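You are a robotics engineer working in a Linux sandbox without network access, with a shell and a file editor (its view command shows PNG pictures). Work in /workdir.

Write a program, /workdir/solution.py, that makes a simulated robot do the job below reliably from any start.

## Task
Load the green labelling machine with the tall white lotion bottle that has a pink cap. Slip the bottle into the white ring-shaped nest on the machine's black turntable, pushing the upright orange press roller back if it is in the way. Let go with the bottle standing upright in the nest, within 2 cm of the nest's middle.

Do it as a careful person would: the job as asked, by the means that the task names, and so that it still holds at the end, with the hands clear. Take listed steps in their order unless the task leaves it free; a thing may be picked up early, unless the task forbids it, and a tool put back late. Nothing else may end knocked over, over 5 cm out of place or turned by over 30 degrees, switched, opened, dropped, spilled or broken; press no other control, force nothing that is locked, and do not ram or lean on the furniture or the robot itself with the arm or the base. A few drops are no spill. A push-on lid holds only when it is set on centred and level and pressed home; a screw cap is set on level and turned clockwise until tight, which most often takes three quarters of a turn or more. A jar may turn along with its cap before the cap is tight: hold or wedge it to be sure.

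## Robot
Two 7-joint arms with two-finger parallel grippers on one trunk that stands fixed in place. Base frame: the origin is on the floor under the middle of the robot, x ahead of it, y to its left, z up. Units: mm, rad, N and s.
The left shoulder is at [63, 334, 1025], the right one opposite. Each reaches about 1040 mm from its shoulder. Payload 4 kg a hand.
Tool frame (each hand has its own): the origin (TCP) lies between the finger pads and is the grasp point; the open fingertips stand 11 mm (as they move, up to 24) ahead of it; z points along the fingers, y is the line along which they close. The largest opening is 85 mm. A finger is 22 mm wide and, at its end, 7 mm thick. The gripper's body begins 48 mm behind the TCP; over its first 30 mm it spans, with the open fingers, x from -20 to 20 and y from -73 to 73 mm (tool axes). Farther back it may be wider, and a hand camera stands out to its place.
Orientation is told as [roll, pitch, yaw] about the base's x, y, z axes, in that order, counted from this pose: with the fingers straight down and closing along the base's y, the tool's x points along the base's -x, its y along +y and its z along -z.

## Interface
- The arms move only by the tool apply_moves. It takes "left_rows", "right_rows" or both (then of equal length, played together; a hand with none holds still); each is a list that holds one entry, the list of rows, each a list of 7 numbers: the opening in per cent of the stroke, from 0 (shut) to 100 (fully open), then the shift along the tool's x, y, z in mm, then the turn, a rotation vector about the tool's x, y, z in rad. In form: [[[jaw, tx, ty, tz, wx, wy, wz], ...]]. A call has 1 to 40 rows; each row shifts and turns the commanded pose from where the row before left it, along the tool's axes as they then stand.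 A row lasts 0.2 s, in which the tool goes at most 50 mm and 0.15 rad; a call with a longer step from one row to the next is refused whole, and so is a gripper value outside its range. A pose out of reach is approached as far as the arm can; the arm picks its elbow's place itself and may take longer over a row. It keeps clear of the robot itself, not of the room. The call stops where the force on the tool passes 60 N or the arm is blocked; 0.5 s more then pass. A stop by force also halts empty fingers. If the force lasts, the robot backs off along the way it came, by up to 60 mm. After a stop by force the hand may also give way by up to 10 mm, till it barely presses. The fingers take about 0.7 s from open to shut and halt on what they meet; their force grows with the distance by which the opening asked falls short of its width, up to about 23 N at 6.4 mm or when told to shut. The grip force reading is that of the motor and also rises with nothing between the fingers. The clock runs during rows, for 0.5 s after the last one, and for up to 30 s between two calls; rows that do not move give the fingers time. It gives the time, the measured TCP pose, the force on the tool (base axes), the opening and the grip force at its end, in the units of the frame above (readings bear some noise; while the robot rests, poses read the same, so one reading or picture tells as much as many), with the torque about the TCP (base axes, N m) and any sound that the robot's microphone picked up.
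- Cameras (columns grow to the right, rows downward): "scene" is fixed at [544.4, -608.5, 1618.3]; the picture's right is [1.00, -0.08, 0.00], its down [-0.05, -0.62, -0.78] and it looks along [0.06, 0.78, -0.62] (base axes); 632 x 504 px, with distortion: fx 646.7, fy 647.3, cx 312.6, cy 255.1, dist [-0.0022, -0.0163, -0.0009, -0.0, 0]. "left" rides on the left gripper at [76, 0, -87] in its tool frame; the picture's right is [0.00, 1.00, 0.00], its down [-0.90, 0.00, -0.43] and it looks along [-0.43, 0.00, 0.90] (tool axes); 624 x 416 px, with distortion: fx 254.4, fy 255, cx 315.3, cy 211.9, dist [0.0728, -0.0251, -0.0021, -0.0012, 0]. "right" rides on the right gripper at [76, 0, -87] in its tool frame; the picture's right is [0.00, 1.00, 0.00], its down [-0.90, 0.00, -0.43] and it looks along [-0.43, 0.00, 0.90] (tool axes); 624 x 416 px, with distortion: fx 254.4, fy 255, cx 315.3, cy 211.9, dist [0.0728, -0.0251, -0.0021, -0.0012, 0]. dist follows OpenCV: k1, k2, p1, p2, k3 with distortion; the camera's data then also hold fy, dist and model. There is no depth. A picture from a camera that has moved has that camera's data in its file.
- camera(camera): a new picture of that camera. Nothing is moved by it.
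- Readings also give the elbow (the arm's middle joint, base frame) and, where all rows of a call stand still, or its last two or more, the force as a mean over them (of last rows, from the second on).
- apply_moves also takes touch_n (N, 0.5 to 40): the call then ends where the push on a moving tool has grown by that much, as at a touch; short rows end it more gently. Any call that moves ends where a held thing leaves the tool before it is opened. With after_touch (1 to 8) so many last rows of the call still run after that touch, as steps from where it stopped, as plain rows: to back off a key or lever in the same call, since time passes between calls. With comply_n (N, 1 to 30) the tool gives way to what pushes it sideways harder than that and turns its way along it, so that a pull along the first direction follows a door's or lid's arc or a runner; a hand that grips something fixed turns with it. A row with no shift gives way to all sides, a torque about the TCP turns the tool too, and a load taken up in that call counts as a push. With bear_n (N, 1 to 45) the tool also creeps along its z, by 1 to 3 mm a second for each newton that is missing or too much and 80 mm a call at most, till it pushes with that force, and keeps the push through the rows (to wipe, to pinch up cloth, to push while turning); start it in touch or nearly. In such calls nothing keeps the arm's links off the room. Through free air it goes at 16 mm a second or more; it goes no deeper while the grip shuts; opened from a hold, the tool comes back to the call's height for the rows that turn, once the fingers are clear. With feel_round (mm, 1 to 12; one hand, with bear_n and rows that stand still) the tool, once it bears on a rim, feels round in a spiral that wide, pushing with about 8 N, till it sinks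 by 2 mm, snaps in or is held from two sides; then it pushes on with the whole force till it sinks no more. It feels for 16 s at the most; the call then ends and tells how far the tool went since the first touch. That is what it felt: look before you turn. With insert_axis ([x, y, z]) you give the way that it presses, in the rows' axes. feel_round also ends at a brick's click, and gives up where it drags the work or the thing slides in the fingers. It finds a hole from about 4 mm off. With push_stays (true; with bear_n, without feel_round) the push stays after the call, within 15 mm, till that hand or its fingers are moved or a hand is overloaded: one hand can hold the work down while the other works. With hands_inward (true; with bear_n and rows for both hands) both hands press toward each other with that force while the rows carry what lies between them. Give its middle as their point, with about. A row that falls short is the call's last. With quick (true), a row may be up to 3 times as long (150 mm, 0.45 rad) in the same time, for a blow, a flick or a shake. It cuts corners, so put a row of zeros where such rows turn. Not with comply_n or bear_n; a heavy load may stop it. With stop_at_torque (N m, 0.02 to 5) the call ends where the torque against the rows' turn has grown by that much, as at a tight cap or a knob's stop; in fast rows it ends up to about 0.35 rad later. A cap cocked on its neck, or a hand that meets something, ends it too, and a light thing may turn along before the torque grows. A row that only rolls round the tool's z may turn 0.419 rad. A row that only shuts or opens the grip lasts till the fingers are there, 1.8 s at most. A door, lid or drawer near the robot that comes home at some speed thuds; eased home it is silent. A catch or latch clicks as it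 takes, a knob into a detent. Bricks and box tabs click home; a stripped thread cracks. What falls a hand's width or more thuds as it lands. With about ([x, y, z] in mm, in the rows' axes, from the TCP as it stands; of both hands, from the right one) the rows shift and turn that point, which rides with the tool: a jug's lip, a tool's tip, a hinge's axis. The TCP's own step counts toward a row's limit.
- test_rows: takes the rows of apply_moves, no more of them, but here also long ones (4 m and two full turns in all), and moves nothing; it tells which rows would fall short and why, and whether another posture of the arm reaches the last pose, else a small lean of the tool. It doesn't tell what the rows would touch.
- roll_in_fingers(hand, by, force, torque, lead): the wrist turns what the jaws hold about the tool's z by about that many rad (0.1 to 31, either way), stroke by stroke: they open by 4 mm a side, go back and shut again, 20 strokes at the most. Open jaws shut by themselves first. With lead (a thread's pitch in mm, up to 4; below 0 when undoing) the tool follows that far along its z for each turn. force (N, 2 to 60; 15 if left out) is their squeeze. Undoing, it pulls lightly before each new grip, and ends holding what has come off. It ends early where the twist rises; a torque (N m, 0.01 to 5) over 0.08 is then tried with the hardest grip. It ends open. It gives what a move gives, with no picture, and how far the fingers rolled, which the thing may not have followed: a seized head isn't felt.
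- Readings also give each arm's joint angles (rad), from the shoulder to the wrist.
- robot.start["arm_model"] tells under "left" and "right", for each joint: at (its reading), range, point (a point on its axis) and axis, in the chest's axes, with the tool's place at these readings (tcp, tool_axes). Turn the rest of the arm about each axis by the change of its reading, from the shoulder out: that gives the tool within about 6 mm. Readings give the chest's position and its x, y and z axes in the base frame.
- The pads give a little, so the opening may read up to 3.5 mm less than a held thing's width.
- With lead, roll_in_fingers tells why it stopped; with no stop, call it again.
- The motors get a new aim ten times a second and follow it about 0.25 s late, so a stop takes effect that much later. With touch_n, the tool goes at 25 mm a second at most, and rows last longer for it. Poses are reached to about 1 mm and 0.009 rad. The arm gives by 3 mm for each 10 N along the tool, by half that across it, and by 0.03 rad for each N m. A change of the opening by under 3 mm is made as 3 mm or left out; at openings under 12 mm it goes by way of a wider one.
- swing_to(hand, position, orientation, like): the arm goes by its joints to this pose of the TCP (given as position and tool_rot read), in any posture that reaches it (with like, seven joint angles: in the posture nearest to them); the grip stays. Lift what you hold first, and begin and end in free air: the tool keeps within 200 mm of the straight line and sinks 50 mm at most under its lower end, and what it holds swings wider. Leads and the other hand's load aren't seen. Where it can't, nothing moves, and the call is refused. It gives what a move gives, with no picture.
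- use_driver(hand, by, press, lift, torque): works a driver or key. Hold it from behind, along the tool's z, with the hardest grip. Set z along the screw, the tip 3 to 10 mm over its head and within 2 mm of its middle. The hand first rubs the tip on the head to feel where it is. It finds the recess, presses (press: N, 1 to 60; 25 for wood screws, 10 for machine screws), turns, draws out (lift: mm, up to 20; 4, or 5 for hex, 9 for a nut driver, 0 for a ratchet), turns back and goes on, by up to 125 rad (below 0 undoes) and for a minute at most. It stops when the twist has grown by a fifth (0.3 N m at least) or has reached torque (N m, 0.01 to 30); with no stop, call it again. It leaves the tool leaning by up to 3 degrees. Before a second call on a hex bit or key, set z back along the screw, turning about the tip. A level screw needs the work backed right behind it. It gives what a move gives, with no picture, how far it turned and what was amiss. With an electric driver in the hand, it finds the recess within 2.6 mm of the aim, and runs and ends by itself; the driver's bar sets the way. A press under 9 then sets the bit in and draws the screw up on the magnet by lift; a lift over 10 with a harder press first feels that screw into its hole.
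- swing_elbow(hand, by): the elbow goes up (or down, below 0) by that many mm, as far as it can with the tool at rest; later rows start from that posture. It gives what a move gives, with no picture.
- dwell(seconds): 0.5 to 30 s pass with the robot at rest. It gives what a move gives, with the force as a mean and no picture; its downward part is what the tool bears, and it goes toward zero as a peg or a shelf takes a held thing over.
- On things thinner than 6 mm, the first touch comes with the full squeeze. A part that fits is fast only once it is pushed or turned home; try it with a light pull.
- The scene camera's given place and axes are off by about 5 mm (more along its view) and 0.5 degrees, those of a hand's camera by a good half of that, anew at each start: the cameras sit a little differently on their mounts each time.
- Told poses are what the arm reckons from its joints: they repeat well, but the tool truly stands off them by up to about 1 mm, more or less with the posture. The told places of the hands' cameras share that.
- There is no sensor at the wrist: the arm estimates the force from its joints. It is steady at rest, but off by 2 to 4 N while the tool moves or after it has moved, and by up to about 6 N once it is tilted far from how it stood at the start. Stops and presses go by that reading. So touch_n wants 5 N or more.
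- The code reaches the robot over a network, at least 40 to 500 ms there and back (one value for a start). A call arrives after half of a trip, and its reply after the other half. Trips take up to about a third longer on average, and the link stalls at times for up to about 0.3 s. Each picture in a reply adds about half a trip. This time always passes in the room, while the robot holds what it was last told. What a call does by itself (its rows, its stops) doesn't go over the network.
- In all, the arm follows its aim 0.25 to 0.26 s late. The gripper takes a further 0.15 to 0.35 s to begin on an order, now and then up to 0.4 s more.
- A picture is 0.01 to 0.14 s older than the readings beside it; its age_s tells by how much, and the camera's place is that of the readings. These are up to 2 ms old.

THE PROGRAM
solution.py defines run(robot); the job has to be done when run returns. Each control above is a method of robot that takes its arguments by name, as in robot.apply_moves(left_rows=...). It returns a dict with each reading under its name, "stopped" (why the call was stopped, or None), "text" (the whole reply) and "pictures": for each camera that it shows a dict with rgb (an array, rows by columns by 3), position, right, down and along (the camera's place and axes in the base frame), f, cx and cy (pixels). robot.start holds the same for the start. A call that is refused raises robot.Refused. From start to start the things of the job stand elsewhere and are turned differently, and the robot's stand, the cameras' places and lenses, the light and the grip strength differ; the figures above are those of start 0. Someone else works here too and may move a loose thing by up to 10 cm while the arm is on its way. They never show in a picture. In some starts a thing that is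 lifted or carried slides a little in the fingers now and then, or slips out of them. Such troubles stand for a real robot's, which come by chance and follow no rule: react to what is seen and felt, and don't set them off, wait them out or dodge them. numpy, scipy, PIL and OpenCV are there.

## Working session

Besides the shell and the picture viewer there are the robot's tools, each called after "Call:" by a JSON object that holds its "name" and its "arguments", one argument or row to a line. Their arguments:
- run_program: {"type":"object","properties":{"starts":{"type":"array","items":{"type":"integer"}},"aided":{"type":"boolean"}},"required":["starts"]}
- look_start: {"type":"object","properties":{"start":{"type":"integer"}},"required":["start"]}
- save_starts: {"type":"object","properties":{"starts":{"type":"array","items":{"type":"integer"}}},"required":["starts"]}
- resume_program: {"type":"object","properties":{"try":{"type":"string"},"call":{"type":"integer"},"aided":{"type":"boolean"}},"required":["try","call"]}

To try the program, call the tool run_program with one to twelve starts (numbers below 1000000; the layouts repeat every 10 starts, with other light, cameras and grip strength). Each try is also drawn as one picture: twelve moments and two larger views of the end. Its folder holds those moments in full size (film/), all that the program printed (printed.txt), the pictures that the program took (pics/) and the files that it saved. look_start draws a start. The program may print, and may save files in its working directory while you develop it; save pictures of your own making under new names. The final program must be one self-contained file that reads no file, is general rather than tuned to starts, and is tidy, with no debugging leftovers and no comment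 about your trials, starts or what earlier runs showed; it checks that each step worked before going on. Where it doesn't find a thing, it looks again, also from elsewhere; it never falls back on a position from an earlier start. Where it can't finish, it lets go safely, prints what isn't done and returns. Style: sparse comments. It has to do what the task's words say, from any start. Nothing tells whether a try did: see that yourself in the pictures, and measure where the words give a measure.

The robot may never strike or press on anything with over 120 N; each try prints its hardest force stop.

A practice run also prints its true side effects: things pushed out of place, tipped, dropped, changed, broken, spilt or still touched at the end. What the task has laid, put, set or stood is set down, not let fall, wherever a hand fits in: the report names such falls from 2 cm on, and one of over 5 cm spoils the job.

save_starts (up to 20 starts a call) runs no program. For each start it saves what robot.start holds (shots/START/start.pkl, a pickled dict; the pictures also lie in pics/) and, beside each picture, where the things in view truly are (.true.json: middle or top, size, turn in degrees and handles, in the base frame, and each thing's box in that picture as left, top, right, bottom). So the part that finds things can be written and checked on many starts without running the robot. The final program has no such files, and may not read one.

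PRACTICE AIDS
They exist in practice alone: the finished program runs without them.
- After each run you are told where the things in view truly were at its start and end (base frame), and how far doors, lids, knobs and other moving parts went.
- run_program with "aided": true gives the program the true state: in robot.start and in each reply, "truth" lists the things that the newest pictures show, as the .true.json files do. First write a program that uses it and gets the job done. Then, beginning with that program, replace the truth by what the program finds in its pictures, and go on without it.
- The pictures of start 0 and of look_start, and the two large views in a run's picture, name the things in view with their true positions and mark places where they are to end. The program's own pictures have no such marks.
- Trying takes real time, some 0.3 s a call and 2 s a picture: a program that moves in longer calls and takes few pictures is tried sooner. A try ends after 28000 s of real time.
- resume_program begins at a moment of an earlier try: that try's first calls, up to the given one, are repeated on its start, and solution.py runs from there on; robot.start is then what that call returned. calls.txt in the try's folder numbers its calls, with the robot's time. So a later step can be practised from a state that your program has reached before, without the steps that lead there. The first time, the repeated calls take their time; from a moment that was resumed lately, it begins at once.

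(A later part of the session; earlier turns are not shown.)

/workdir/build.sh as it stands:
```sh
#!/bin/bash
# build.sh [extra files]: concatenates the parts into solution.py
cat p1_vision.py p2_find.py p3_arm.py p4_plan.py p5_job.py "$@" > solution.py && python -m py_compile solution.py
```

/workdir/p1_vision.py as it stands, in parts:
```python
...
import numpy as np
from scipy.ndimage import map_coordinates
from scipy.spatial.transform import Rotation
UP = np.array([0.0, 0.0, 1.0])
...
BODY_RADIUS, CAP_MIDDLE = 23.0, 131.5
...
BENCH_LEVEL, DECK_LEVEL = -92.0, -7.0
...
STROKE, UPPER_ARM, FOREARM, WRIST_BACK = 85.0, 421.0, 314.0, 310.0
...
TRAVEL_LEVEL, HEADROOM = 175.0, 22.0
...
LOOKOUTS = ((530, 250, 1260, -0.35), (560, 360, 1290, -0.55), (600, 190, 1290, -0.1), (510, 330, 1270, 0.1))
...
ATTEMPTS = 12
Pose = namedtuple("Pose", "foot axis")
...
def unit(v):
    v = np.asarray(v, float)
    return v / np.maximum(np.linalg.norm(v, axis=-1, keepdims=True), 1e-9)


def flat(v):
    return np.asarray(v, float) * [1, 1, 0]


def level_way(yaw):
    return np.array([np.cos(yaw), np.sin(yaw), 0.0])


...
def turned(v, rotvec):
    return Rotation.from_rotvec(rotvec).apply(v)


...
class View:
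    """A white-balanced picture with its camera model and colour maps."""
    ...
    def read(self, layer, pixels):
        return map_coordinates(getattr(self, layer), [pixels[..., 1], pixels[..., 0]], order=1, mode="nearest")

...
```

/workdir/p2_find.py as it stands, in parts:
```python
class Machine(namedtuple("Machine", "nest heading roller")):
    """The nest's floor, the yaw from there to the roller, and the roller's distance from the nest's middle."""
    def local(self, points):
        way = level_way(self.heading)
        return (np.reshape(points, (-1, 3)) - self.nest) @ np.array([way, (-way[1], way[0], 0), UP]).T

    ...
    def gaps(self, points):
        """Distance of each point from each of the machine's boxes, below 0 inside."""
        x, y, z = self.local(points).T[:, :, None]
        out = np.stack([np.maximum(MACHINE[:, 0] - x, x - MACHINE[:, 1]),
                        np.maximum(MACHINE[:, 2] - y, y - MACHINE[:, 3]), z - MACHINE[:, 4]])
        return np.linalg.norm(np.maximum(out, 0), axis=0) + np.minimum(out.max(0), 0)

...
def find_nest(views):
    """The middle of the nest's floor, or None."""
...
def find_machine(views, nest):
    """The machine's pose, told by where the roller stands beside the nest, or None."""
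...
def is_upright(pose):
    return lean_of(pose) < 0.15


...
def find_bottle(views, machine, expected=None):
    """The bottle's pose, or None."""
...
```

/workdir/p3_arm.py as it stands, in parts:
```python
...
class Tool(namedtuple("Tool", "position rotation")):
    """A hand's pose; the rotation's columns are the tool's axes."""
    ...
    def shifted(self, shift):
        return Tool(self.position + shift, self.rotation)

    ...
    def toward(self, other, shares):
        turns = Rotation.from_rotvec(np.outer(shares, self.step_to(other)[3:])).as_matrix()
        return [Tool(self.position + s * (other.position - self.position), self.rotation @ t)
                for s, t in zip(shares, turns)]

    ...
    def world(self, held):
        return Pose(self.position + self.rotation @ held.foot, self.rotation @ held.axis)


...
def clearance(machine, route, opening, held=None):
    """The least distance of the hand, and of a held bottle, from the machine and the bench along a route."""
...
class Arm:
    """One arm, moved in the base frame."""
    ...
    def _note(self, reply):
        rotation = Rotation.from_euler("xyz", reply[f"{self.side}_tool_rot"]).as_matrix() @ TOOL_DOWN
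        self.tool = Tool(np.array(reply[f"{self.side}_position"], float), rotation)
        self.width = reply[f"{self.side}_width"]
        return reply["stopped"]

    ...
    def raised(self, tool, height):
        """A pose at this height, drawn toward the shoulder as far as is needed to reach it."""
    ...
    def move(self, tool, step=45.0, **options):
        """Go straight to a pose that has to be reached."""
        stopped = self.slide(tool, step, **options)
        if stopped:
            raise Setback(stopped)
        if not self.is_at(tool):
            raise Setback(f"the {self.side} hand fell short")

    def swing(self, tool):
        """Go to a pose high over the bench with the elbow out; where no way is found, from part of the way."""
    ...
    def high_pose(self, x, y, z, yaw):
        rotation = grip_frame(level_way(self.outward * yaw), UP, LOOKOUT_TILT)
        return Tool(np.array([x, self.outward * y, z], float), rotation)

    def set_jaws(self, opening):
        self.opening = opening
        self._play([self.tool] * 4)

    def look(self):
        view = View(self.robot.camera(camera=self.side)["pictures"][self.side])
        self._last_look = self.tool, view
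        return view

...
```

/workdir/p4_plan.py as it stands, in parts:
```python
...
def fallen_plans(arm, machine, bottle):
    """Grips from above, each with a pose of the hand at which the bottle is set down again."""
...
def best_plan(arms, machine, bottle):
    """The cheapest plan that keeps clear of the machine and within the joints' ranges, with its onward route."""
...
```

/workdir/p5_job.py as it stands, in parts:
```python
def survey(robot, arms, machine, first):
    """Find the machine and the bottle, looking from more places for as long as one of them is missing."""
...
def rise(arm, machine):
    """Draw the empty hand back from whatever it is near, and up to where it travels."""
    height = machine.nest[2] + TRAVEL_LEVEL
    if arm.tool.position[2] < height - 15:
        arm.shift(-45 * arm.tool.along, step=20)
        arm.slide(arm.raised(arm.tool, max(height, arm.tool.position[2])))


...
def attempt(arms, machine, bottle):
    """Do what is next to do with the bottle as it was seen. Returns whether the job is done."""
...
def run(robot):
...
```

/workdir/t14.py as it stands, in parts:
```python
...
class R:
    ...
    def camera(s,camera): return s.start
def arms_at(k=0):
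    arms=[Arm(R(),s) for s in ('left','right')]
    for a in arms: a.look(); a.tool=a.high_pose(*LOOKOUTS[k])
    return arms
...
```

```bash
cd /workdir && cat p3_arm.py p4_plan.py
```

```text
class Setback(Exception):
    """A step didn't work; the job is taken up again from a fresh look."""


class Tool(namedtuple("Tool", "position rotation")):
    """A hand's pose; the rotation's columns are the tool's axes."""

    @property
    def along(self):
        return self.rotation[:, 2]

    def shifted(self, shift):
        return Tool(self.position + shift, self.rotation)

    def step_to(self, other):
        """The shift and turn that lead to another pose, in this one's axes."""
        turn = Rotation.from_matrix(self.rotation.T @ other.rotation).as_rotvec()
        return np.append((other.position - self.position) @ self.rotation, turn)

    def toward(self, other, shares):
        turns = Rotation.from_rotvec(np.outer(shares, self.step_to(other)[3:])).as_matrix()
        return [Tool(self.position + s * (other.position - self.position), self.rotation @ t)
                for s, t in zip(shares, turns)]

    def local(self, bottle):
        return Pose((bottle.foot - self.position) @ self.rotation, bottle.axis @ self.rotation)

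    def world(self, held):
        return Pose(self.position + self.rotation @ held.foot, self.rotation @ held.axis)


def grip_frame(way, axis=UP, tilt=TILT):
    """Tool axes for fingers that point along `way`, dipped by `tilt`, with the camera on the side of `axis`."""
    along = np.cos(tilt) * way - np.sin(tilt) * axis
    ahead = np.sin(tilt) * way + np.cos(tilt) * axis
    return np.column_stack([ahead, np.cross(along, ahead), along])


def tool_for(held, bottle, way):
    """The pose that puts a held bottle at `bottle`, the fingers coming from across its axis along `way`."""
    forward = unit([0, 0, 1] - held.axis[2] * held.axis)
    way = unit(way - (way @ bottle.axis) * bottle.axis)
    rotation = (np.column_stack([way, np.cross(bottle.axis, way), bottle.axis])
                @ [forward, np.cross(held.axis, forward), held.axis])
    return Tool(bottle.foot - rotation @ held.foot, rotation)


@lru_cache
def hand_outline(opening):
    """Corner points of the fingers, palm, camera and wrist in the tool frame."""
    half, tip = opening / 2, 24 - 13 * (opening / STROKE) ** 2
    sections = [((-11, 11), half, tip), ((-11, 11), half + 8, tip), ((-11, 11), half + 13, tip - 36),
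                ((-20, 20), half + 30, -42), ((-20, 20), 73, -70), ((-20, 20), 73, -95),
                ((-62,), 17, -85), ((-62,), 17, -122), ((65, 100), 45, -75), ((65, 100), 45, -110),
                ((-35, 35), 35, -160), ((-40, 40), 40, -230), ((-45, 45), 45, -WRIST_BACK)]
    return np.array([(x, side * y, z) for xs, y, z in sections for x in xs for side in (-1, 1)], float)


def clearance(machine, route, opening, held=None):
    """The least distance of the hand, and of a held bottle, from the machine and the bench along a route."""
    outline = hand_outline(opening)
    if held is not None:
        outline = np.vstack([outline] + [circle(held, h, BODY_RADIUS, 8) for h in (0, 45, 90, 135)])
    tools = [route[0]]
    for a, b in zip(route, route[1:]):
        step = a.step_to(b)
        count = 1 + int(np.linalg.norm(step[:3]) / 25 + np.linalg.norm(step[3:]) / 0.15)
        tools += a.toward(b, np.arange(1, count + 1) / count)
    points = np.vstack([tool.position + outline @ tool.rotation.T for tool in tools])
    return min(machine.gaps(points).min(), points[:, 2].min() - machine.nest[2] - BENCH_LEVEL)


class Arm:
    """One arm, moved in the base frame."""

    def __init__(self, robot, side):
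        self.robot, self.side = robot, side
        self.outward = 1 if side == "left" else -1
        start = robot.start
        self.shoulder = start["chest position"] + np.dot(start["arm_model"][side]["point"][1], start["chest axes"])
        self.opening = STROKE
        self.held = None      # the gripped bottle's pose in the tool frame
        self.machine = None   # as measured from close by with this hand's camera
        self.bad_grips = []
        self._last_look = None
        self._note(start)

    def _note(self, reply):
        rotation = Rotation.from_euler("xyz", reply[f"{self.side}_tool_rot"]).as_matrix() @ TOOL_DOWN
        self.tool = Tool(np.array(reply[f"{self.side}_position"], float), rotation)
        self.width = reply[f"{self.side}_width"]
        return reply["stopped"]

    def _rows(self, route):
        return [[100 * self.opening / STROKE, *a.step_to(b).tolist()] for a, b in zip(route, route[1:])]

    def _play(self, route, **options):
        rows = self._rows(route)
        for first in range(0, len(rows), 40):
            stopped = self._note(self.robot.apply_moves(**{f"{self.side}_rows": [rows[first:first + 40]]}, **options))
            if stopped:
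                return stopped
        return None

    def spare_reach(self, tool):
        """About how many mm the arm's stretch and the wrist's bend are from their limits."""
        line = tool.position - WRIST_BACK * tool.along - self.shoulder
        stretch = np.linalg.norm(line)
        forearm = np.arccos(np.clip((stretch ** 2 + FOREARM ** 2 - UPPER_ARM ** 2) / (2 * stretch * FOREARM), -1, 1))
        bend = angle_between(line, tool.along) - 0.8 * forearm
        return min(stretch - REACH[0], REACH[1] - stretch, 300 * (WRIST_BEND - bend))

    def raised(self, tool, height):
        """A pose at this height, drawn toward the shoulder as far as is needed to reach it."""
        tool = tool.shifted((height - tool.position[2]) * UP)
        for _ in range(20):
            if self.spare_reach(tool) > 3:
                break
            tool = tool.shifted(10 * unit(flat(self.shoulder - tool.position + WRIST_BACK * tool.along)))
        return tool

    def would_see(self, tool, bottle):
        looked_from, view = self._last_look
        foot, axis = looked_from.world(tool.local(bottle))
        return view.sees([foot, foot + CAP_MIDDLE * axis], margin=30).all()

    def can_follow(self, route):
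        try:
            reply = self.robot.test_rows(**{f"{self.side}_rows": [self._rows([self.tool] + route)]})
        except self.robot.Refused:
            return False
        return "fall short" not in reply["text"]

    def is_at(self, tool):
        step = self.tool.step_to(tool)
        return np.linalg.norm(step[:3]) < 12 and np.linalg.norm(step[3:]) < 0.06

    def slide(self, tool, step=45.0, **options):
        """Go straight to a pose, easing in and out. Returns why the move was stopped, or None."""
        whole = self.tool.step_to(tool)
        count = 1 + int(1.5 * max(np.linalg.norm(whole[:3]) / step, np.linalg.norm(whole[3:]) / 0.14))
        t = np.linspace(0, 1, count + 1)
        return self._play(self.tool.toward(tool, t * t * (3 - 2 * t)), **options)

    def shift(self, shift, step=45.0, **options):
        return self.slide(self.tool.shifted(shift), step, **options)

    def move(self, tool, step=45.0, **options):
        """Go straight to a pose that has to be reached."""
        stopped = self.slide(tool, step, **options)
        if stopped:
            raise Setback(stopped)
        if not self.is_at(tool):
            raise Setback(f"the {self.side} hand fell short")

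    def swing(self, tool):
        """Go to a pose high over the bench with the elbow out; where no way is found, from part of the way."""
        angles = Rotation.from_matrix(tool.rotation @ TOOL_DOWN).as_euler("xyz")
        for share in (0.3, 0.4, 0.5, 1.0):
            try:
                self._note(self.robot.swing_to(hand=self.side, position=tool.position.tolist(),
                                               orientation=angles.tolist(), like=ELBOW_OUT))
            except self.robot.Refused:
                self.slide(self.tool.toward(tool, [share])[0])
            if self.is_at(tool):
                return

    def high_pose(self, x, y, z, yaw):
        rotation = grip_frame(level_way(self.outward * yaw), UP, LOOKOUT_TILT)
        return Tool(np.array([x, self.outward * y, z], float), rotation)

    def set_jaws(self, opening):
        self.opening = opening
        self._play([self.tool] * 4)

    def look(self):
        view = View(self.robot.camera(camera=self.side)["pictures"][self.side])
        self._last_look = self.tool, view
        return view

    @property
    def yaw(self):
        return yaw_of(self.tool.along)

    @property
    def holds(self):
        return self.held is not None and self.width > SQUEEZE + 2.5

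    @property
    def bottle(self):
        return self.tool.world(self.held)

    @property
    def holds_well(self):
        """Whether the bottle sits well within the pads, and they well below its top."""
        height = -self.held.foot @ self.held.axis
        return height < HIGHEST_GRIP and -8 < (self.held.foot + height * self.held.axis)[2] < 14

    def standing(self, foot, yaw):
        """The pose that stands the held bottle upright on this spot."""
        return tool_for(self.held, Pose(foot, UP), level_way(yaw))

    def carrying(self, foot, yaw):
        tool = self.standing(foot, yaw)
        return self.raised(tool, tool.position[2])

    def check_hold(self):
        """Look where the bottle now sits in the fingers. Returns the picture, or None if it didn't tell."""
        if not self.holds:
            raise Setback("the bottle slipped out of the fingers")
        view = self.look()
        bottle = find_in_hand(view, *self.tool, self.bottle)
        if bottle is None:
            return None
        self.held = self.tool.local(bottle)
        return view


def grip_cost(arm, machine, before, grip, opening):
    """What speaks against a grip: little room, little reach, an earlier failure. Infinite if it can't be done."""
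    reach = min(arm.spare_reach(before), arm.spare_reach(grip))
    if reach < 0:
        return np.inf
    room = min(clearance(machine, [before, grip], opening), clearance(machine, [grip], 2 * BODY_RADIUS))
    if room < 2:
        return np.inf
    failures = sum(np.exp(-(np.linalg.norm(grip.step_to(bad)[3:]) / 0.25) ** 2) for bad in arm.bad_grips)
    return 0.3 * max(14 - room, 0) + 0.02 * max(30 - reach, 0) + failures


def nest_yaw(arm, machine):
    """The yaw nearest to the machine's heading at which this arm reaches over the nest, or None."""
    over = machine.nest + (GRIP_HEIGHT + RING_HEIGHT + 35) * UP
    for off in sorted(np.radians(np.arange(-45, 46, 3)), key=abs):
        if arm.spare_reach(Tool(over, grip_frame(level_way(machine.heading + off)))) > 18:
            return machine.heading + off
    return None


def standing_plans(arm, machine, bottle):
    """Grips from the side, by an arm that also reaches the nest."""
    yaw = nest_yaw(arm, machine)
    if yaw is None:
        return
    facing = yaw_of(bottle.foot - arm.shoulder)
    strain = abs(yaw - machine.heading) + np.linalg.norm(bottle.foot - arm.shoulder) / 300
    for off, tilt, higher, opening in product(np.radians(np.arange(-90, 91, 6)), (TILT, TILT / 2),
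                                              (0, 7, 14), (STROKE, 68)):
        way = level_way(facing + off)
        grip = Tool(bottle.foot + (GRIP_HEIGHT + higher) * UP - 5 * way, grip_frame(way, UP, tilt))
        before = grip.shifted(30 * UP - 75 * way)
        cost = strain + abs(off) + 6 * (TILT - tilt) + 0.03 * higher + 0.02 * (STROKE - opening)
        yield Plan(cost + grip_cost(arm, machine, before, grip, opening), arm, opening, before, grip, None)


def grip_from_above(bottle, tilt, roll, height=70):
    """A grip on a fallen bottle, leaning toward its cap by `tilt` and to its side by `roll`."""
    way = turned(unit(bottle.axis[2] * bottle.axis - UP), roll * bottle.axis)
    return Tool(bottle.foot + height * bottle.axis - 11 * way, grip_frame(way, bottle.axis, tilt))


def resting_places(arm, machine, bottle):
    """Where to put a fallen bottle, as (cost, pose, way): upright, or else lying handier than it does now."""
    x, y = np.clip(machine.local(bottle.foot + 70 * bottle.axis)[0, :2], *WORK_AREA)
    for nearer in {x, (x + WORK_AREA[0][0]) / 2, WORK_AREA[0][0]}:
        spot = machine.nest + turned([nearer, y, BENCH_LEVEL], machine.heading * UP)
        crowded = 0.05 * max(90 - machine.gaps(spot).min(), 0)
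        facing = yaw_of(spot - arm.shoulder)
        for off in (0, -0.5, 0.5):
            yield crowded + abs(off), Pose(spot, UP), level_way(facing + off)
        for axis in map(level_way, facing + np.radians(np.arange(0, 360, 30))):
            pose = Pose(spot + BODY_RADIUS * UP - 70 * axis, axis)
            reach = max(arm.spare_reach(grip_from_above(pose, 0.3, roll)) for roll in (-0.14, 0.14))
            if reach > 0:
                yield 10 + crowded + 0.03 * max(80 - reach, 0), pose, -UP


def fallen_plans(arm, machine, bottle):
    """Grips from above, each with a pose of the hand at which the bottle is set down again."""
    places, grips, opening = list(resting_places(arm, machine, bottle)), [], 66
    rolls = np.radians([0, -7, 7, -14, 14, -20, 20, -32, 32, -50, 50, -75, 75])
    for tilt, roll, height in product(np.radians(np.arange(-50, 51, 10)), rolls, (70, 45, 90)):
        grip = grip_from_above(bottle, tilt, roll, height)
        before = grip.shifted(-50 * grip.along)
        cost = grip_cost(arm, machine, before, grip, opening) + abs(tilt - TILT) + 0.02 * abs(height - 70)
        if cost < np.inf:
            grips.append((cost, before, grip))
    for cost, before, grip in sorted(grips, key=lambda g: g[0])[:50]:
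        for place_cost, pose, way in places:
            goal = tool_for(grip.local(bottle), pose, way)
            if goal.along[2] < -0.05 and arm.spare_reach(goal.shifted(25 * UP)) > 0:
                turn = np.linalg.norm(grip.step_to(goal)[3:])
                yield Plan(cost + place_cost + 0.5 * turn, arm, opening, before, grip, goal)


def onward_route(plan, machine, bottle):
    """The hand's poses after the grip: up, and for a fallen bottle on till just over its new place; or None."""
    arm = plan.arm
    if plan.goal is None:
        return [arm.raised(plan.grip, machine.nest[2] + TRAVEL_LEVEL)]
    if clearance(machine, [plan.goal, plan.goal.shifted(-50 * plan.goal.along)], plan.opening) < 5:
        return None
    for level in (60, 120, TRAVEL_LEVEL):
        route = [arm.raised(tool, machine.nest[2] + level) for tool in (plan.before, plan.goal)]
        route.append(plan.goal.shifted(25 * UP))
        if clearance(machine, route, 2 * BODY_RADIUS, plan.grip.local(bottle)) > 15:
            return [plan.before] + route
    return None


def overhead(plan, machine):
    """The pose from which the hand takes its first close look and comes down."""
    if plan.goal is None:
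        return plan.arm.raised(plan.before, machine.nest[2] + TRAVEL_LEVEL)
    return plan.arm.raised(plan.before.shifted(-40 * plan.before.along), plan.before.position[2] + 90)


def best_plan(arms, machine, bottle):
    """The cheapest plan that keeps clear of the machine and within the joints' ranges, with its onward route."""
    propose = standing_plans if is_upright(bottle) else fallen_plans
    plans = sorted((p for arm in arms for p in propose(arm, machine, bottle) if p.cost < np.inf), key=lambda p: p.cost)
    refused = []
    for plan in plans:
        turns = np.append(*(tool.rotation for tool in (plan.grip, plan.goal or plan.grip)))
        if any(arm is plan.arm and np.linalg.norm(turns - other) < 0.3 for arm, other in refused):
            continue
        approach = [overhead(plan, machine), plan.before]
        if not all(plan.arm.would_see(tool, bottle) for tool in approach):
            continue
        onward = onward_route(plan, machine, bottle)
        if onward is None or clearance(machine, [plan.arm.tool] + approach, plan.opening) < 5:
            continue
        if plan.arm.can_follow(approach + [plan.grip] + onward):
            return plan, onward
        refused.append((plan.arm, turns))
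        if len(refused) >= 40:
            break
    raise Setback("no hand can take the bottle where it is")
```

```bash
cd /workdir && cat p5_job.py
```

```text
def survey(robot, arms, machine, first):
    """Find the machine and the bottle, looking from more places for as long as one of them is missing."""
    views = []
    for lookout in np.roll(LOOKOUTS, -first, axis=0):
        for arm in arms:
            arm.swing(arm.high_pose(*lookout))
        views = [arm.look() for arm in arms] + views
        nest = find_nest(views)
        if nest is not None:
            machine = find_machine(views, nest) or machine
        if machine is None:
            continue
        bottle = find_bottle(views[:2], machine)
        if bottle is None and len(views) > 2:
            bottle = find_bottle([View(robot.camera(camera="scene")["pictures"]["scene"])], machine)
        if bottle is not None:
            return machine, bottle
    raise Setback("the bottle was not found" if machine else "the machine's nest was not found")


def rise(arm, machine):
    """Draw the empty hand back from whatever it is near, and up to where it travels."""
    height = machine.nest[2] + TRAVEL_LEVEL
    if arm.tool.position[2] < height - 15:
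        arm.shift(-45 * arm.tool.along, step=20)
        arm.slide(arm.raised(arm.tool, max(height, arm.tool.position[2])))


def look_at_nest(arm, machine, back, up):
    way = level_way(nest_yaw(arm, machine))
    arm.move(Tool(machine.nest - back * way + up * UP, grip_frame(way)))
    return arm.look()


def measure_machine(arm, machine, bottle):
    """Measure ring and roller with the hand turned as it will hold the bottle, so that camera errors cancel."""
    views, on_deck = [], bottle.foot[2] > machine.nest[2] + BENCH_LEVEL / 2
    for back, up in ((70, 182), (110, 200) if on_deck else (25, 120)):
        views.append(look_at_nest(arm, machine, back, up))
        ring, match = fit_edges(views, ring_edges, Pose(machine.nest, UP), 20 * np.eye(3), reach=10)
        measured = find_machine(views, ring.foot) if match > 0.6 else None
        if measured is None and not on_deck:
            raise Setback("the nest is not where it was seen")
        machine = measured or machine
    return machine


def clear_nest(arm, machine, bottle):
    """Measure the machine, pushing its roller back with shut fingers while that is in the bottle's way."""
    for _ in range(3):
        machine = measure_machine(arm, machine, bottle)
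        if machine.roller > BODY_RADIUS + ROLLER[0][1] + 5:
            return machine
        push = level_way(machine.heading)
        touching = Tool(machine.nest + 72 * UP - ROLLER[0][1] * push - 26 * level_way(arm.yaw), arm.tool.rotation)
        arm.move(touching.shifted((machine.roller - 25) * push + 50 * UP))
        arm.set_jaws(0)
        arm.move(touching.shifted((machine.roller - 12) * push), step=15, touch_n=10)
        arm.slide(touching.shifted(ROLLER_BACK * push), step=4)
        arm.move(touching.shifted(30 * UP - 20 * push), step=20)
        arm.set_jaws(STROKE)
    raise Setback("the roller does not stay back")


def displacement(a, b):
    return max(np.linalg.norm(flat(a.foot + h * a.axis - b.foot - h * b.axis)) for h in (0, CAP_MIDDLE))


def sight(arm, machine, bottle, within):
    """The bottle's pose from a new picture, which has to show it about as before."""
    seen = find_bottle([arm.look()], machine, bottle)
    if seen is None or is_upright(seen) != is_upright(bottle) or displacement(seen, bottle) > within:
        raise Setback("the bottle is not where it was seen")
    return seen


def look_down_on(arm, machine, bottle):
    """Go over the bottle and plan the grip anew till a look from there agrees with it."""
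    for tolerance in (5, 8, 12, 15):
        plan, onward = best_plan([arm], machine, bottle)
        arm.bad_grips.append(plan.grip)
        arm.move(overhead(plan, machine))
        seen = sight(arm, machine, bottle, 40)
        if displacement(seen, bottle) < tolerance:
            return plan, onward, bottle
        arm.bad_grips.pop()
        bottle = seen
    raise Setback("the bottle does not stay put")


def take(arm, machine, bottle):
    """Grip the bottle, looking again on the way in case it is moved. Returns the planned onward route."""
    rise(arm, machine)
    plan, onward, bottle = look_down_on(arm, machine, bottle)
    held, approach = plan.grip.local(bottle), plan.before.position - plan.grip.position
    grip, arm.opening = plan.grip, plan.opening
    for share in (0.55, 1.0):
        arm.move(arm.tool.toward(grip.shifted(approach), [share])[0], step=10, touch_n=8)
        bottle = sight(arm, machine, bottle, 15)
        grip = tool_for(held, bottle, grip.along)
    arm.move(grip.shifted(approach))
    arm.move(grip, step=10, touch_n=7)
    if is_upright(bottle):
        seen = find_in_hand(arm.look(), *arm.tool, bottle)
        if seen is None or displacement(seen, bottle) > 12:
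            raise Setback("the bottle is not between the fingers")
        bottle = seen
    arm.set_jaws(SQUEEZE)
    if not SQUEEZE + 2.5 < arm.width < 2 * BODY_RADIUS + 3:
        raise Setback("the fingers did not close on the bottle's body")
    arm.held = arm.tool.local(bottle)
    arm.bad_grips.pop()
    return onward


def carry(arm, machine, foot, yaw, **options):
    """Take the bottle upright to a place, up and then across, looking after each move how it sits in the fingers."""
    for _ in range(4):
        low = arm.bottle.foot[2] < foot[2] - 8
        goal = (flat(arm.bottle.foot) + foot[2] * UP, arm.yaw) if low else (foot, yaw)
        arm.move(arm.carrying(*goal), step=30, **options)
        arm.check_hold()
        if not arm.holds_well and np.linalg.norm(flat(arm.bottle.foot - machine.nest)) > RING_OUTER:
            raise Setback("the bottle slid too far in the fingers")
        if not low:
            return
    raise Setback("the bottle does not come up with the hand")


def carry_level(arm, machine, place, yaw):
    """The lowest level at which bottle and hand pass this place."""
    for level in np.sort(np.append(MACHINE[:, 4], BENCH_LEVEL)) + HEADROOM:
        if clearance(machine, [arm.carrying(machine.at_level(place, level), yaw)], 2 * BODY_RADIUS, arm.held) > 15:
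            break
    return level


def carry_over(arm, machine, spot, yaw):
    """Take the bottle over a spot, no higher than the things on the way call for."""
    start, start_yaw = arm.bottle.foot, arm.yaw
    shares = np.linspace(0, 1, 1 + round(np.linalg.norm(flat(spot - start)) / 15))[1:]
    places = start + np.outer(shares, spot - start)
    yaws = start_yaw + shares * ((yaw - start_yaw + np.pi) % (2 * np.pi) - np.pi)
    levels = [start[2] - machine.nest[2]] + [carry_level(arm, machine, *stop) for stop in zip(places, yaws)]
    levels = np.maximum.accumulate(levels)[1:]
    for level in np.unique(levels):
        leg = np.flatnonzero(levels == level)
        for *_, stop in np.array_split(leg, 1 + len(leg) // 10):
            carry(arm, machine, machine.at_level(places[stop], level), yaws[stop])


def line_up(arm, machine, yaw, aim):
    """Bring the bottle's foot just over the ring, as the hand's camera sees the two."""
    foot = aim + (RING_HEIGHT + 7) * UP
    for tolerance in np.linspace(0.6, 1.2, 7):
        if clearance(machine, [arm.standing(aim, yaw)], 2 * BODY_RADIUS) < 0:
            raise Setback("the bottle sits too crooked in the fingers")
        if arm.slide(arm.standing(foot, yaw), step=10, touch_n=10) and arm.holds:
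            arm.shift(15 * UP)
        view = arm.check_hold()
        miss, lean = arm.bottle.foot - foot, lean_of(arm.bottle)
        if view is not None and np.linalg.norm(flat(miss)) < tolerance and abs(miss[2]) < 3 and lean < 0.02:
            if not ring_shows(view, machine.nest, arm.bottle):
                raise Setback("the ring is not under the bottle")
            return
    raise Setback("the bottle could not be lined up with the nest")


def seat(arm, machine, yaw):
    """Lower the bottle into the ring till it stands on the floor; from the rim, try again a little aside."""
    for x, y in ((0, 0), (0, 0), (-2, 0), (2, 0), (0, 2), (0, -2), (-4, 0), (4, 0)):
        line_up(arm, machine, yaw, machine.nest + turned([x, y, 0], yaw * UP))
        for push in (8, 12):
            arm.shift((machine.nest[2] - 5 - arm.bottle.foot[2]) * UP, step=4, touch_n=push)
            arm.check_hold()
            height = arm.bottle.foot[2] - machine.nest[2]
            if height < 4:
                return
            if height > RING_HEIGHT - 4:
                break
        arm.shift((RING_HEIGHT + 7 - height) * UP, step=10)
    raise Setback("the bottle did not go into the ring")


def let_go(arm):
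    arm.set_jaws(min(max(arm.width, 2 * BODY_RADIUS) + 20, STROKE))
    arm.held = None
    arm.shift(-50 * arm.tool.along, step=15)


def set_down(arm, machine):
    """Lower the held bottle till something bears it, and let go."""
    foot, axis = arm.bottle
    lowest = min(foot[2], foot[2] + CAP_MIDDLE * axis[2]) - BODY_RADIUS * np.linalg.norm(flat(axis))
    drop = lowest - (machine.nest[2] + BENCH_LEVEL - 12)
    steps = max(int(np.ceil(drop / 45)), 1)
    for _ in range(steps):
        tool = arm.tool.shifted(-drop / steps * UP)
        if not arm.holds or arm.slide(tool, step=5, touch_n=7) or arm.tool.position[2] > tool.position[2] + 4:
            break
    let_go(arm)


def stand_aside(arm, machine):
    """Stand the bottle at the nearest place with room for it."""
    with suppress(Setback):
        arm.check_hold()
        foot = arm.bottle.foot
        spot = machine.room_near(foot)
        below = machine.gaps(machine.at_level(np.linspace(foot, spot), BENCH_LEVEL)).min(0) < BODY_RADIUS
        height = max(foot[2], machine.nest[2] + MACHINE[below, 4].max(initial=BENCH_LEVEL) + 12)
        for place in (foot, spot):
            arm.move(arm.carrying(flat(place) + height * UP, arm.yaw), step=20)
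    set_down(arm, machine)


def stand_up(arm, machine, bottle):
    """Take a fallen bottle and stand it on the bench, or lay it where that can be done next."""
    onward = take(arm, machine, bottle)
    try:
        for tool in onward:
            arm.move(tool, step=30)
    finally:
        set_down(arm, machine)


def load(arm, machine, bottle):
    """Take the standing bottle and leave it in the nest."""
    if arm.machine is None or np.linalg.norm(arm.machine.nest - machine.nest) > 15:
        arm.machine = clear_nest(arm, machine, bottle)
    machine, yaw = arm.machine, nest_yaw(arm, machine)
    take(arm, machine, bottle)
    start = arm.bottle.foot
    before_roll = start - max(machine.local(start)[0, 0] + 25, 0) * level_way(machine.heading)
    try:
        arm.check_hold()
        carry_over(arm, machine, before_roll, arm.yaw)
        carry_over(arm, machine, machine.nest + 72 * unit(flat(before_roll - machine.nest)), yaw)
        carry(arm, machine, machine.nest + (RING_HEIGHT + HEADROOM) * UP, yaw, touch_n=10)
        seat(arm, machine, yaw)
    except Setback:
        if arm.holds and arm.holds_well:
            arm.machine = None
        stand_aside(arm, machine)
        raise
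    let_go(arm)


def is_loaded(arms, machine):
    """Whether a close look shows the bottle upright on the nest's floor."""
    able = [arm for arm in arms if nest_yaw(arm, machine) is not None]
    if not able:
        raise Setback("the nest is out of reach")
    arm = min(able, key=lambda a: np.linalg.norm(a.tool.position - machine.nest) + 200 * (a.machine is None))
    machine = arm.machine or machine
    bottle = find_bottle([look_at_nest(arm, machine, 100, 130)], machine, Pose(machine.nest, UP))
    rise(arm, machine)
    if bottle is None or not is_upright(bottle):
        return False
    offset = bottle.foot - machine.nest
    return np.linalg.norm(flat(offset)) < 12 and abs(offset[2]) < 10


def attempt(arms, machine, bottle):
    """Do what is next to do with the bottle as it was seen. Returns whether the job is done."""
    if is_upright(bottle) and np.linalg.norm(flat(bottle.foot - machine.nest)) < 35 and is_loaded(arms, machine):
        return True
    arm = best_plan(arms, machine, bottle)[0].arm
    for idle in arms:
        if idle is not arm:
            idle.slide(idle.high_pose(*PARKED))
    if not is_upright(bottle):
        stand_up(arm, machine, bottle)
        return False
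    load(arm, machine, bottle)
    return is_loaded([arm], machine)


def run(robot):
    arms = [Arm(robot, side) for side in ("left", "right")]
    machine = None
    for number in range(ATTEMPTS):
        try:
            machine, bottle = survey(robot, arms, machine, number)
            if attempt(arms, machine, bottle):
                print("Done: the bottle stands in the nest.")
                return
        except Setback as setback:
            print(f"Setback: {setback}.")
        for arm in arms if machine else ():
            if arm.opening < 60:
                arm.set_jaws(66)
            rise(arm, machine)
            if arm.opening < STROKE:
                arm.set_jaws(STROKE)
    print("Not done: the bottle was not seen standing in the nest.")
```

```bash
cd /workdir && cat t14.py; echo ------; cat t15.py; echo ------; cat dev_tip.py; echo -----; cat dev_tail.py; echo ----; cat ev2.py; ls runs | tail -30
```

```text
import pickle,numpy as np,collections,sys
import solution as S
from solution import *
start=pickle.load(open('shots/3/start.pkl','rb'))
class R:
    start=start; Refused=KeyError
    def test_rows(s,**k): return {'text':''}
    def camera(s,camera): return s.start
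def arms_at(k=0):
    arms=[Arm(R(),s) for s in ('left','right')]
    for a in arms: a.look(); a.tool=a.high_pose(*LOOKOUTS[k])
    return arms
if __name__=='__main__':
    m=Machine(np.array([859.,-125,982]),0.,44.); b=Pose(np.array([667.,178,912]),unit([.74,-.68,0]))
    for a in arms_at():
        c=collections.Counter()
        for p in fallen_plans(a,m,b):
            ap=[overhead(p,m),p.before]
            c[(all(a.would_see(t,b) for t in ap), onward_route(p,m,b) is not None, bool(clearance(m,[a.tool]+ap,p.opening)>=5))]+=1
        print(a.side,c)
------
from t14 import *
np.set_printoptions(precision=2,suppress=True)
m=Machine(np.array([859.,-125,982]),0.,44.); b=Pose(np.array([667.,178,912]),unit([.74,-.68,0]))
for a in arms_at():
    print(a.side,a.shoulder,[(round(c,1),p.foot,p.axis) for c,p,w in resting_places(a,m,b)][:8])
    for tilt in (-40,-30,-20,-10,0,10):
        print(tilt,[ (round(min(a.spare_reach(g),a.spare_reach(g.shifted(-50*g.along)))), round(clearance(m,[g],46))) for g in (grip_from_above(b,np.radians(tilt),np.radians(r)) for r in (-20,-7,0,7,20))])
------
_MODE = 0
def _before(robot):
    # practice only: tip the bottle over in a direction picked from the start's picture
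    arms = [Arm(robot, s) for s in ("left", "right")]
    machine, bottle = survey(robot, arms, None, 0)
    arm = best_plan(arms, machine, bottle)[0].arm
    idle = arms[arm is arms[0]]
    idle.slide(idle.high_pose(*PARKED))
    take(arm, machine, bottle)
    rng = np.random.default_rng(int(robot.start["pictures"]["scene"]["rgb"].sum()))
    foot = arm.bottle.foot
    for _ in range(200):
        d = rng.uniform(0, 2 * np.pi) if _MODE == 0 else yaw_of(machine.nest + [20, 130, 0] - foot) + rng.normal() * 0.5
        axis = unit(UP + 0.5 * level_way(d))
        pose = Pose(foot + 13 * UP, axis)
        tool = tool_for(arm.held, pose, arm.tool.along)
        end = machine.local(foot + 200 * level_way(d))[0]
        if clearance(machine, [tool], 85) > 5 and arm.spare_reach(tool) > 0 and end[0] > -225 and end[1] < 520:
            break
    _t("TIP", np.degrees(d))
    arm.shift(25 * UP); arm.slide(tool.shifted(10 * UP)); arm.slide(tool, step=4, touch_n=6)
    arm.set_jaws(85); arm.shift(-90 * arm.tool.along + 30 * UP)
    rise(arm, machine)
    robot.start = {**robot.start, **robot.last}
-----


# ---- development logging ----
import pickle as _pk, traceback as _tb
np.set_printoptions(precision=2, suppress=True, linewidth=200)
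_LOG = []
_F = open("trace.txt", "w")
def _t(*a):
    print(*a, file=_F, flush=True)
def _truth(r):
    return next((t for t in r.get("truth") or [] if t["name"] == "lotion bottle"), None)
class _Spy:
    def __init__(s, r):
        s._r, s.start, s.Refused, s.last, s.n = r, r.start, r.Refused, r.start, 0
    def __getattr__(s, name):
        def call(**kw):
            who = "/".join(f.name for f in _tb.extract_stack()[:-1] if f.filename.endswith("solution.py") and f.name not in ("run", "_run", "_play", "wrapped", "<listcomp>"))
            try:
                r = getattr(s._r, name)(**kw)
            except s.Refused as e:
                _t("REFUSED", name, who, e); raise
            s.n += 1
            if name == "test_rows":
                _t(s.n, "  test", r["text"][:130])
            elif name == "camera":
                c = kw["camera"]
                _LOG.append(dict(n=s.n, tag=who, cam=c, pic=r["pictures"][c], truth=r.get("truth"), last={k: v for k, v in s.last.items() if k != "pictures"}))
                b = _truth(r)
                _t(s.n, "  cam", c, who, *((b["centre"], b["tilt"]) if b else ()))
            else:
                s.last = r
                h = kw.get("hand") or ("left" if "left_rows" in kw else "right")
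                _t(s.n, r["time_s"], h[0], who, np.array(r[h + "_position"]), "F", np.array(r[h + "_contact_force"]).round(), "w", r[h + "_width"], "g", r[h + "_grip_force"], "q", np.round(r[h + "_joint angles"], 1), r["stopped"] or "",
                   *[l for l in r["text"].split("\n") if not l.startswith(("left", "right", "chest", "time_s", "truth", "stopped"))][:3])
            return r
        return call
def _watch(name):
    f = globals()[name]
    def wrapped(*a, **k):
        r = f(*a, **k)
        extra = ""
        if name == "find_in_hand" and r is not None:
            extra = f"grip {(a[1] - r.foot) @ r.axis:.1f} tilt {np.degrees(r.axis[:2])}"
        if name == "best_plan":
            p = r[0]
            _t("    =", name, p.arm.side, round(p.cost, 2), p.grip.position, p.grip.along, "cam", p.grip.rotation[:, 0], p.opening, *(("goal", p.goal.position, p.goal.along) if p.goal else ())); return r
        _t("    =", name, *(r if isinstance(r, tuple) else (r,)), extra)
        return r
    globals()[name] = wrapped
for _n in ("find_nest", "find_machine", "find_bottle", "find_in_hand", "best_plan", "ring_shows"):
    _watch(_n)
_run = run
def run(robot):
    spy = _Spy(robot)
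    try:
        if "_before" in globals():
            _before(spy)
        _run(spy)
    finally:
        _pk.dump(_LOG, open("log.pkl", "wb"))
----
import sys,re,glob
# per hold: grip heights over time, slips, and where the bottle then lay
for f in sorted(g for p in sys.argv[1:] for g in glob.glob(f'runs/{p}/trace.txt')):
    print('==',f.split('/')[1]); cur=None; wait=False; t0=0
    for l in open(f):
        m=re.match(r'(\d+) ([\d.]+) (\w) (\S+) \[([^\]]*)\].* w ([\d.]+) g ([\d.]+)',l)
        if m:
            n,t,h,who,p,w,g=m.groups(); t=float(t); p=[round(float(x)) for x in p.split()]
            if who.endswith('take/set_jaws'):
                if cur: print(cur)
                cur=f'{n}:{h} g{g} '+('UP ' if 'stand_up' in who else ''); t0=t; last=None
            if 'held thing left' in l:
                cur+=f' SLIP@{t-t0:.0f}s {who.split("/")[-3]} {p} w{w}'; wait=True
            if 'let_go/set_jaws' in who and cur: cur+=f' (let go {t-t0:.0f}s)'
            if 'heard' in l: cur+=' thud'
            tl=t
        m=re.search(r'grip (\S+) tilt \[([^\]]*)\]',l)
        if m and cur and 'let go' not in cur:
            g=float(m.group(1)); tilt=max(abs(float(x)) for x in m.group(2).split())
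            if last is None or abs(g-last)>2.5: cur+=f' {g:.0f}@{tl-t0:.0f}s'; last=g
            if tilt>2: cur+=f' tilt{tilt:.0f}'
        m=re.search(r'cam \w+ survey\S* (\[.*)',l)
        if m and wait: cur+=' -> '+m.group(1); wait=False
    print(cur)
010_start54
010_start55
011_start100
011_start103
011_start107
012_start50
012_start54
012_start55
013_start21
013_start22
013_start42
013_start50
014_start21
014_start22
014_start50
014_start9
015_start21
015_start22
015_start42
015_start50
016_start0
016_start1
016_start2
016_start3
016_start4
016_start5
017_start61
017_start62
017_start63
017_start67
```

```bash
cd /workdir && python - <<'E'
import re
p=open('p4_plan.py').read()
old=p[p.index('def onward_route'):p.index('def overhead')]
new='''def clear_height(machine, tool, held):
    """The lowest height over a pose at which hand and bottle keep clear of the bench and the machine."""
    for height in tool.position[2] + np.arange(0, 300, 10):
        if clearance(machine, [Tool(flat(tool.position) + height * UP, tool.rotation)], 2 * BODY_RADIUS, held) > 18:
            break
    return height


def onward_route(plan, machine, bottle):
    """The hand's poses after the grip: up, and for a fallen bottle low on to just over its new place; or None."""
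    arm, held = plan.arm, plan.grip.local(bottle)
    if plan.goal is None:
        return [arm.raised(plan.grip, machine.nest[2] + TRAVEL_LEVEL)]
    if clearance(machine, [plan.goal, plan.goal.shifted(-50 * plan.goal.along)], plan.opening) < 5:
        return None
    tools = plan.grip.toward(plan.goal, np.linspace(0, 1, 9))
    heights = maximum_filter1d([clear_height(machine, tool, held) for tool in tools], 3)
    route = [arm.raised(tool, height) for tool, height in zip(tools, heights)]
    return route if clearance(machine, route, 2 * BODY_RADIUS, held) > 12 else None


'''
p=p.replace(old,new)
old='''            if reach > 0:
                yield 10 + crowded + 0.03 * max(80 - reach, 0), pose, -UP
'''
new='''            for roll in (0, -0.35, 0.35) if reach > 0 else ():
                yield 10 + crowded + 0.03 * max(80 - reach, 0) + abs(roll), pose, turned(-UP, roll * axis)
'''
assert old in p
p=p.replace(old,new)
open('p4_plan.py','w').write(p)
p=open('p1_vision.py').read()
p=p.replace('import map_coordinates','import map_coordinates, maximum_filter1d')
open('p1_vision.py','w').write(p)
p=open('p5_job.py').read()
old='''        for tool in onward:
            arm.move(tool, step=30)
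'''
new='''        for tool in onward:
            arm.move(tool, step=15)
'''
assert old in p
p=p.replace(old,new)
open('p5_job.py','w').write(p)
E
./build.sh && time python t14.py
```

```text
left Counter({(True, False, True): 452, (False, False, True): 54})
right Counter()
real	0m1.649s
user	0m1.569s
sys	0m0.103s
```

```bash
cd /workdir && cat > t16.py <<'E'
from t14 import *
np.set_printoptions(precision=2,suppress=True)
m=Machine(np.array([859.,-125,982]),0.,44.); b=Pose(np.array([667.,178,912]),unit([.74,-.68,0]))
a=arms_at()[0]
ps=sorted(fallen_plans(a,m,b),key=lambda p:p.cost)
for p in ps[::40]:
    held=p.grip.local(b)
    print(round(p.cost,1),p.grip.along,p.goal.position,p.goal.along,p.goal.world(held), round(clearance(m,[p.goal,p.goal.shifted(-50*p.goal.along)],p.opening),1))
E
python t16.py
```

```text
12.9 [ 0.13 -0.12 -0.98] [706.44 133.41 923.33] [ 0.1  -0.37 -0.93] Pose(foot=array([760.49, 178.06, 913.  ]), axis=array([-0.74, -0.68,  0.  ])) 2.5
14.0 [ 0.13 -0.12 -0.98] [715.62 105.42 923.33] [ 0.29  0.24 -0.93] Pose(foot=array([729.24,  62.37, 913.  ]), axis=array([-0.22,  0.98,  0.  ])) 2.5
14.4 [ 0.21 -0.03 -0.98] [715.98 133.4  923.33] [ 0.1  -0.37 -0.93] Pose(foot=array([769.84, 178.27, 913.  ]), axis=array([-0.73, -0.68,  0.  ])) 2.5
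14.7 [ 0.21 -0.03 -0.98] [705.4  131.76 923.33] [ 0.27 -0.27 -0.93] Pose(foot=array([729.88, 197.45, 913.  ]), axis=array([-0.3 , -0.95,  0.  ])) 2.5
14.9 [ 0.17 -0.32 -0.93] [724.83 150.35 923.33] [-0.03 -0.47 -0.88] Pose(foot=array([760.49, 178.06, 913.  ]), axis=array([-0.74, -0.68,  0.  ])) 1.5
15.2 [ 0.17 -0.32 -0.93] [729.56 150.38 923.33] [-0.03 -0.47 -0.88] Pose(foot=array([765.16, 178.16, 913.  ]), axis=array([-0.73, -0.68,  0.  ])) 1.5
15.3 [ 0.16  0.18 -0.97] [737.32 139.84 923.33] [ 0.08 -0.33 -0.94] Pose(foot=array([782.04, 146.1 , 913.  ]), axis=array([-0.98, -0.22,  0.  ])) 4.1
15.5 [ 0.16  0.18 -0.97] [715.62 105.42 923.33] [ 0.33  0.08 -0.94] Pose(foot=array([729.24,  62.37, 913.  ]), axis=array([-0.22,  0.98,  0.  ])) 4.1
15.7 [ 0.17 -0.32 -0.93] [712.86 155.62 923.33] [ 0.21 -0.42 -0.88] Pose(foot=array([729.88, 197.45, 913.  ]), axis=array([-0.3 , -0.95,  0.  ])) 1.5
15.9 [ 0.08  0.09 -0.99] [707.58 107.85 923.33] [ 0.33 -0.1  -0.94] Pose(foot=array([697.94,  63.74, 913.  ]), axis=array([ 0.29,  0.96, -0.  ])) 4.1
16.1 [ 0.44 -0.26 -0.86] [714.94 131.75 923.33] [ 0.14 -0.57 -0.81] Pose(foot=array([739.15, 197.53, 913.  ]), axis=array([-0.29, -0.96,  0.  ])) 1.0
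16.4 [ 0.17 -0.32 -0.93] [716.1  150.86 923.33] [ 0.41  0.23 -0.88] Pose(foot=array([693.03,  63.78, 913.  ]), axis=array([0.3 , 0.96, 0.  ])) 1.5
16.7 [ 0.54 -0.37 -0.76] [716.1  150.86 923.33] [ 0.44  0.54 -0.72] Pose(foot=array([693.03,  63.78, 913.  ]), axis=array([0.3 , 0.96, 0.  ])) 1.0
```

```bash
cd /workdir && sed -i 's/plan.goal.along)\], plan.opening) < 5:/plan.goal.along)], plan.opening) < 2:/' p4_plan.py && ./build.sh && time python t14.py && cat > t17.py <<'E'
from t14 import *
import time
np.set_printoptions(precision=2,suppress=True)
rng=np.random.default_rng(0); fails=0; n=0; lying=0
for i in range(60):
    m=Machine(np.array([rng.uniform(790,860),rng.uniform(-130,-60),982]),rng.uniform(-.05,.05),44.)
    mid=m.nest+[rng.uniform(-210,60),rng.uniform(-100,430),BENCH_LEVEL+23]; ax=level_way(rng.uniform(0,7))
    b=Pose(mid-70*ax,ax)
    if m.gaps([b.foot,mid,mid+70*ax]).min()<22: continue
    n+=1; t=time.time()
    try:
        p,o=best_plan(arms_at(),m,b); up=is_upright(p.goal.world(p.grip.local(b))); lying+=not up
        print(m.local(mid)[0].round(),ax,p.arm.side,'up' if up else 'lay',[round(t.position[2]-890) for t in o],round(time.time()-t,1))
    except Setback as e: fails+=1; print(m.local(mid)[0].round(),ax,'FAIL',round(time.time()-t,1))
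print(n,fails,lying)
E
python t17.py
```

```text
left Counter({(True, False, True): 252, (True, True, True): 200, (False, False, True): 36, (False, True, True): 18})
right Counter()
[-221.  321.  -69.] [0.99 0.11 0.  ] left up [68, 83, 87, 92, 96, 101, 101, 101, 95] 0.5
[ 44. 332. -69.] [1.   0.02 0.  ] left lay [54, 74, 74, 74, 74, 74, 74, 74, 54] 0.6
[-154.  361.  -69.] [-0.8 -0.6  0. ] left up [68, 73, 78, 92, 96, 101, 101, 101, 96] 0.5
[-188.  247.  -69.] [-0.18 -0.98  0.  ] left up [68, 73, 88, 92, 96, 101, 101, 101, 96] 0.6
[-135.  369.  -69.] [0.92 0.4  0.  ] left up [68, 83, 87, 92, 96, 101, 101, 101, 95] 1.2
[-185.  231.  -69.] [0.98 0.21 0.  ] left up [68, 83, 87, 92, 96, 101, 101, 101, 95] 0.6
[-95. 229. -69.] [0.78 0.63 0.  ] left lay [134, 134, 134, 124, 104, 54, 54, 54, 54] 0.6
[  3. 421. -69.] [0.91 0.41 0.  ] left lay [54, 54, 54, 54, 54, 54, 54, 54, 54] 0.5
[-199.  283.  -69.] [0.99 0.11 0.  ] left up [68, 83, 88, 92, 96, 101, 101, 101, 96] 0.7
[-177.  354.  -69.] [0.89 0.45 0.  ] left up [71, 88, 105, 112, 119, 119, 119, 116, 113] 0.6
[-140.  206.  -69.] [-0.74 -0.67  0.  ] left up [114, 114, 88, 92, 96, 101, 101, 101, 96] 1.0
[-106.  331.  -69.] [-0.32 -0.95  0.  ] left up [78, 78, 88, 92, 96, 101, 101, 101, 96] 0.8
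[-48. 350. -69.] [0.52 0.85 0.  ] left up [68, 83, 87, 92, 96, 101, 101, 101, 95] 0.6
[-190.  109.  -69.] [-0.99  0.13  0.  ] right up [58, 73, 78, 92, 96, 101, 101, 101, 96] 0.6
[ 55. 390. -69.] [ 0.5  -0.87  0.  ] left lay [54, 54, 54, 54, 54, 54, 54, 54, 54] 0.3
[-164.  254.  -69.] [0.2  0.98 0.  ] left up [68, 73, 88, 92, 96, 101, 101, 101, 96] 0.5
[-183.  174.  -69.] [ 0.48 -0.88  0.  ] left up [68, 83, 87, 92, 96, 101, 101, 101, 95] 0.6
[ 13. 385. -69.] [0.63 0.78 0.  ] left lay [54, 54, 54, 54, 54, 54, 54, 54, 54] 0.5
[-70. 333. -69.] [-0.47 -0.88  0.  ] left up [68, 73, 88, 92, 96, 101, 101, 101, 96] 1.1
[-96. 365. -69.] [0.82 0.57 0.  ] left lay [54, 54, 54, 54, 54, 54, 54, 54, 54] 0.7
[-113.  326.  -69.] [-0.01  1.    0.  ] left up [68, 73, 88, 92, 96, 101, 101, 101, 96] 1.1
[-179.  116.  -69.] [1. 0. 0.] left lay [64, 64, 64, 64, 64, 64, 64, 63, 53] 0.6
[-32. 334. -69.] [0.83 0.56 0.  ] left lay [54, 54, 54, 54, 54, 54, 54, 54, 54] 0.6
[-192.  150.  -69.] [-0.99  0.14  0.  ] right up [58, 73, 78, 92, 96, 101, 101, 101, 95] 0.7
[-173.  286.  -69.] [-0.38  0.92  0.  ] left up [68, 73, 88, 92, 96, 101, 101, 101, 96] 0.5
[-77. 377. -69.] [0.82 0.57 0.  ] left lay [54, 54, 54, 54, 54, 54, 54, 54, 54] 0.9
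[-204.  -13.  -69.] [ 1.  -0.1  0. ] right up [68, 83, 87, 92, 96, 101, 101, 101, 95] 0.5
[-190.   33.  -69.] [-0.64 -0.77  0.  ] right up [58, 73, 78, 92, 96, 101, 101, 101, 96] 0.6
[-160.  220.  -69.] [ 0.16 -0.99  0.  ] left up [68, 83, 88, 92, 96, 101, 101, 101, 96] 0.7
29 0 9
real	0m5.347s
user	0m5.329s
sys	0m0.058s
```

```bash
cd /workdir && python - <<'E'
p=open('p5_job.py').read()
old=p[p.index('def survey'):p.index('def rise')]
new='''def survey(robot, arms, machine, first):
    """Find the machine and the bottle, looking from more places for as long as one of them is missing (None)."""
    views = []
    for lookout in np.roll(2 * LOOKOUTS, -first, axis=0):
        for arm in arms:
            arm.swing(arm.high_pose(*lookout))
        views = [arm.look() for arm in arms] + views[:6]
        nest = find_nest(views)
        if nest is not None:
            machine = find_machine(views, nest) or machine
        if machine is None:
            continue
        bottle = find_bottle(views[:2], machine)
        if bottle is None and len(views) > 2:
            bottle = find_bottle([View(robot.camera(camera="scene")["pictures"]["scene"])], machine)
        if bottle is not None:
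            return machine, bottle
    return machine, None


'''
p=p.replace(old,new)
old=p[p.index('def run(robot)'):]
new='''def run(robot):
    arms = [Arm(robot, side) for side in ("left", "right")]
    machine = None
    for number in range(ATTEMPTS):
        machine, bottle = survey(robot, arms, machine, number)
        if bottle is None:
            print(f"Not done: the {'bottle' if machine else 'machine'} was not found, so nothing is loaded.")
            return
        try:
            if attempt(arms, machine, bottle):
                print("Done: the bottle stands in the nest.")
                return
        except Setback as setback:
            print(f"Setback: {setback}.")
        for arm in arms:
            if arm.opening < 60:
                arm.set_jaws(66)
            rise(arm, machine)
            if arm.opening < STROKE:
                arm.set_jaws(STROKE)
    print("Not done: the bottle was not seen standing in the nest.")
'''
p=p.replace(old,new)
open('p5_job.py','w').write(p)
p=open('p3_arm.py').read()
old='''            stopped = self._note(self.robot.apply_moves(**{f"{self.side}_rows": [rows[first:first + 40]]}, **options))
            if stopped:
                return stopped
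'''
new='''            try:
                reply = self.robot.apply_moves(**{f"{self.side}_rows": [rows[first:first + 40]]}, **options)
            except self.robot.Refused as refusal:
                return f"a move was refused: {refusal}"
            if self._note(reply):
                return reply["stopped"]
'''
assert old in p
p=p.replace(old,new)
open('p3_arm.py','w').write(p)
E
./build.sh dev_tail.py dev_tip.py && echo ok
```

```text
ok
```

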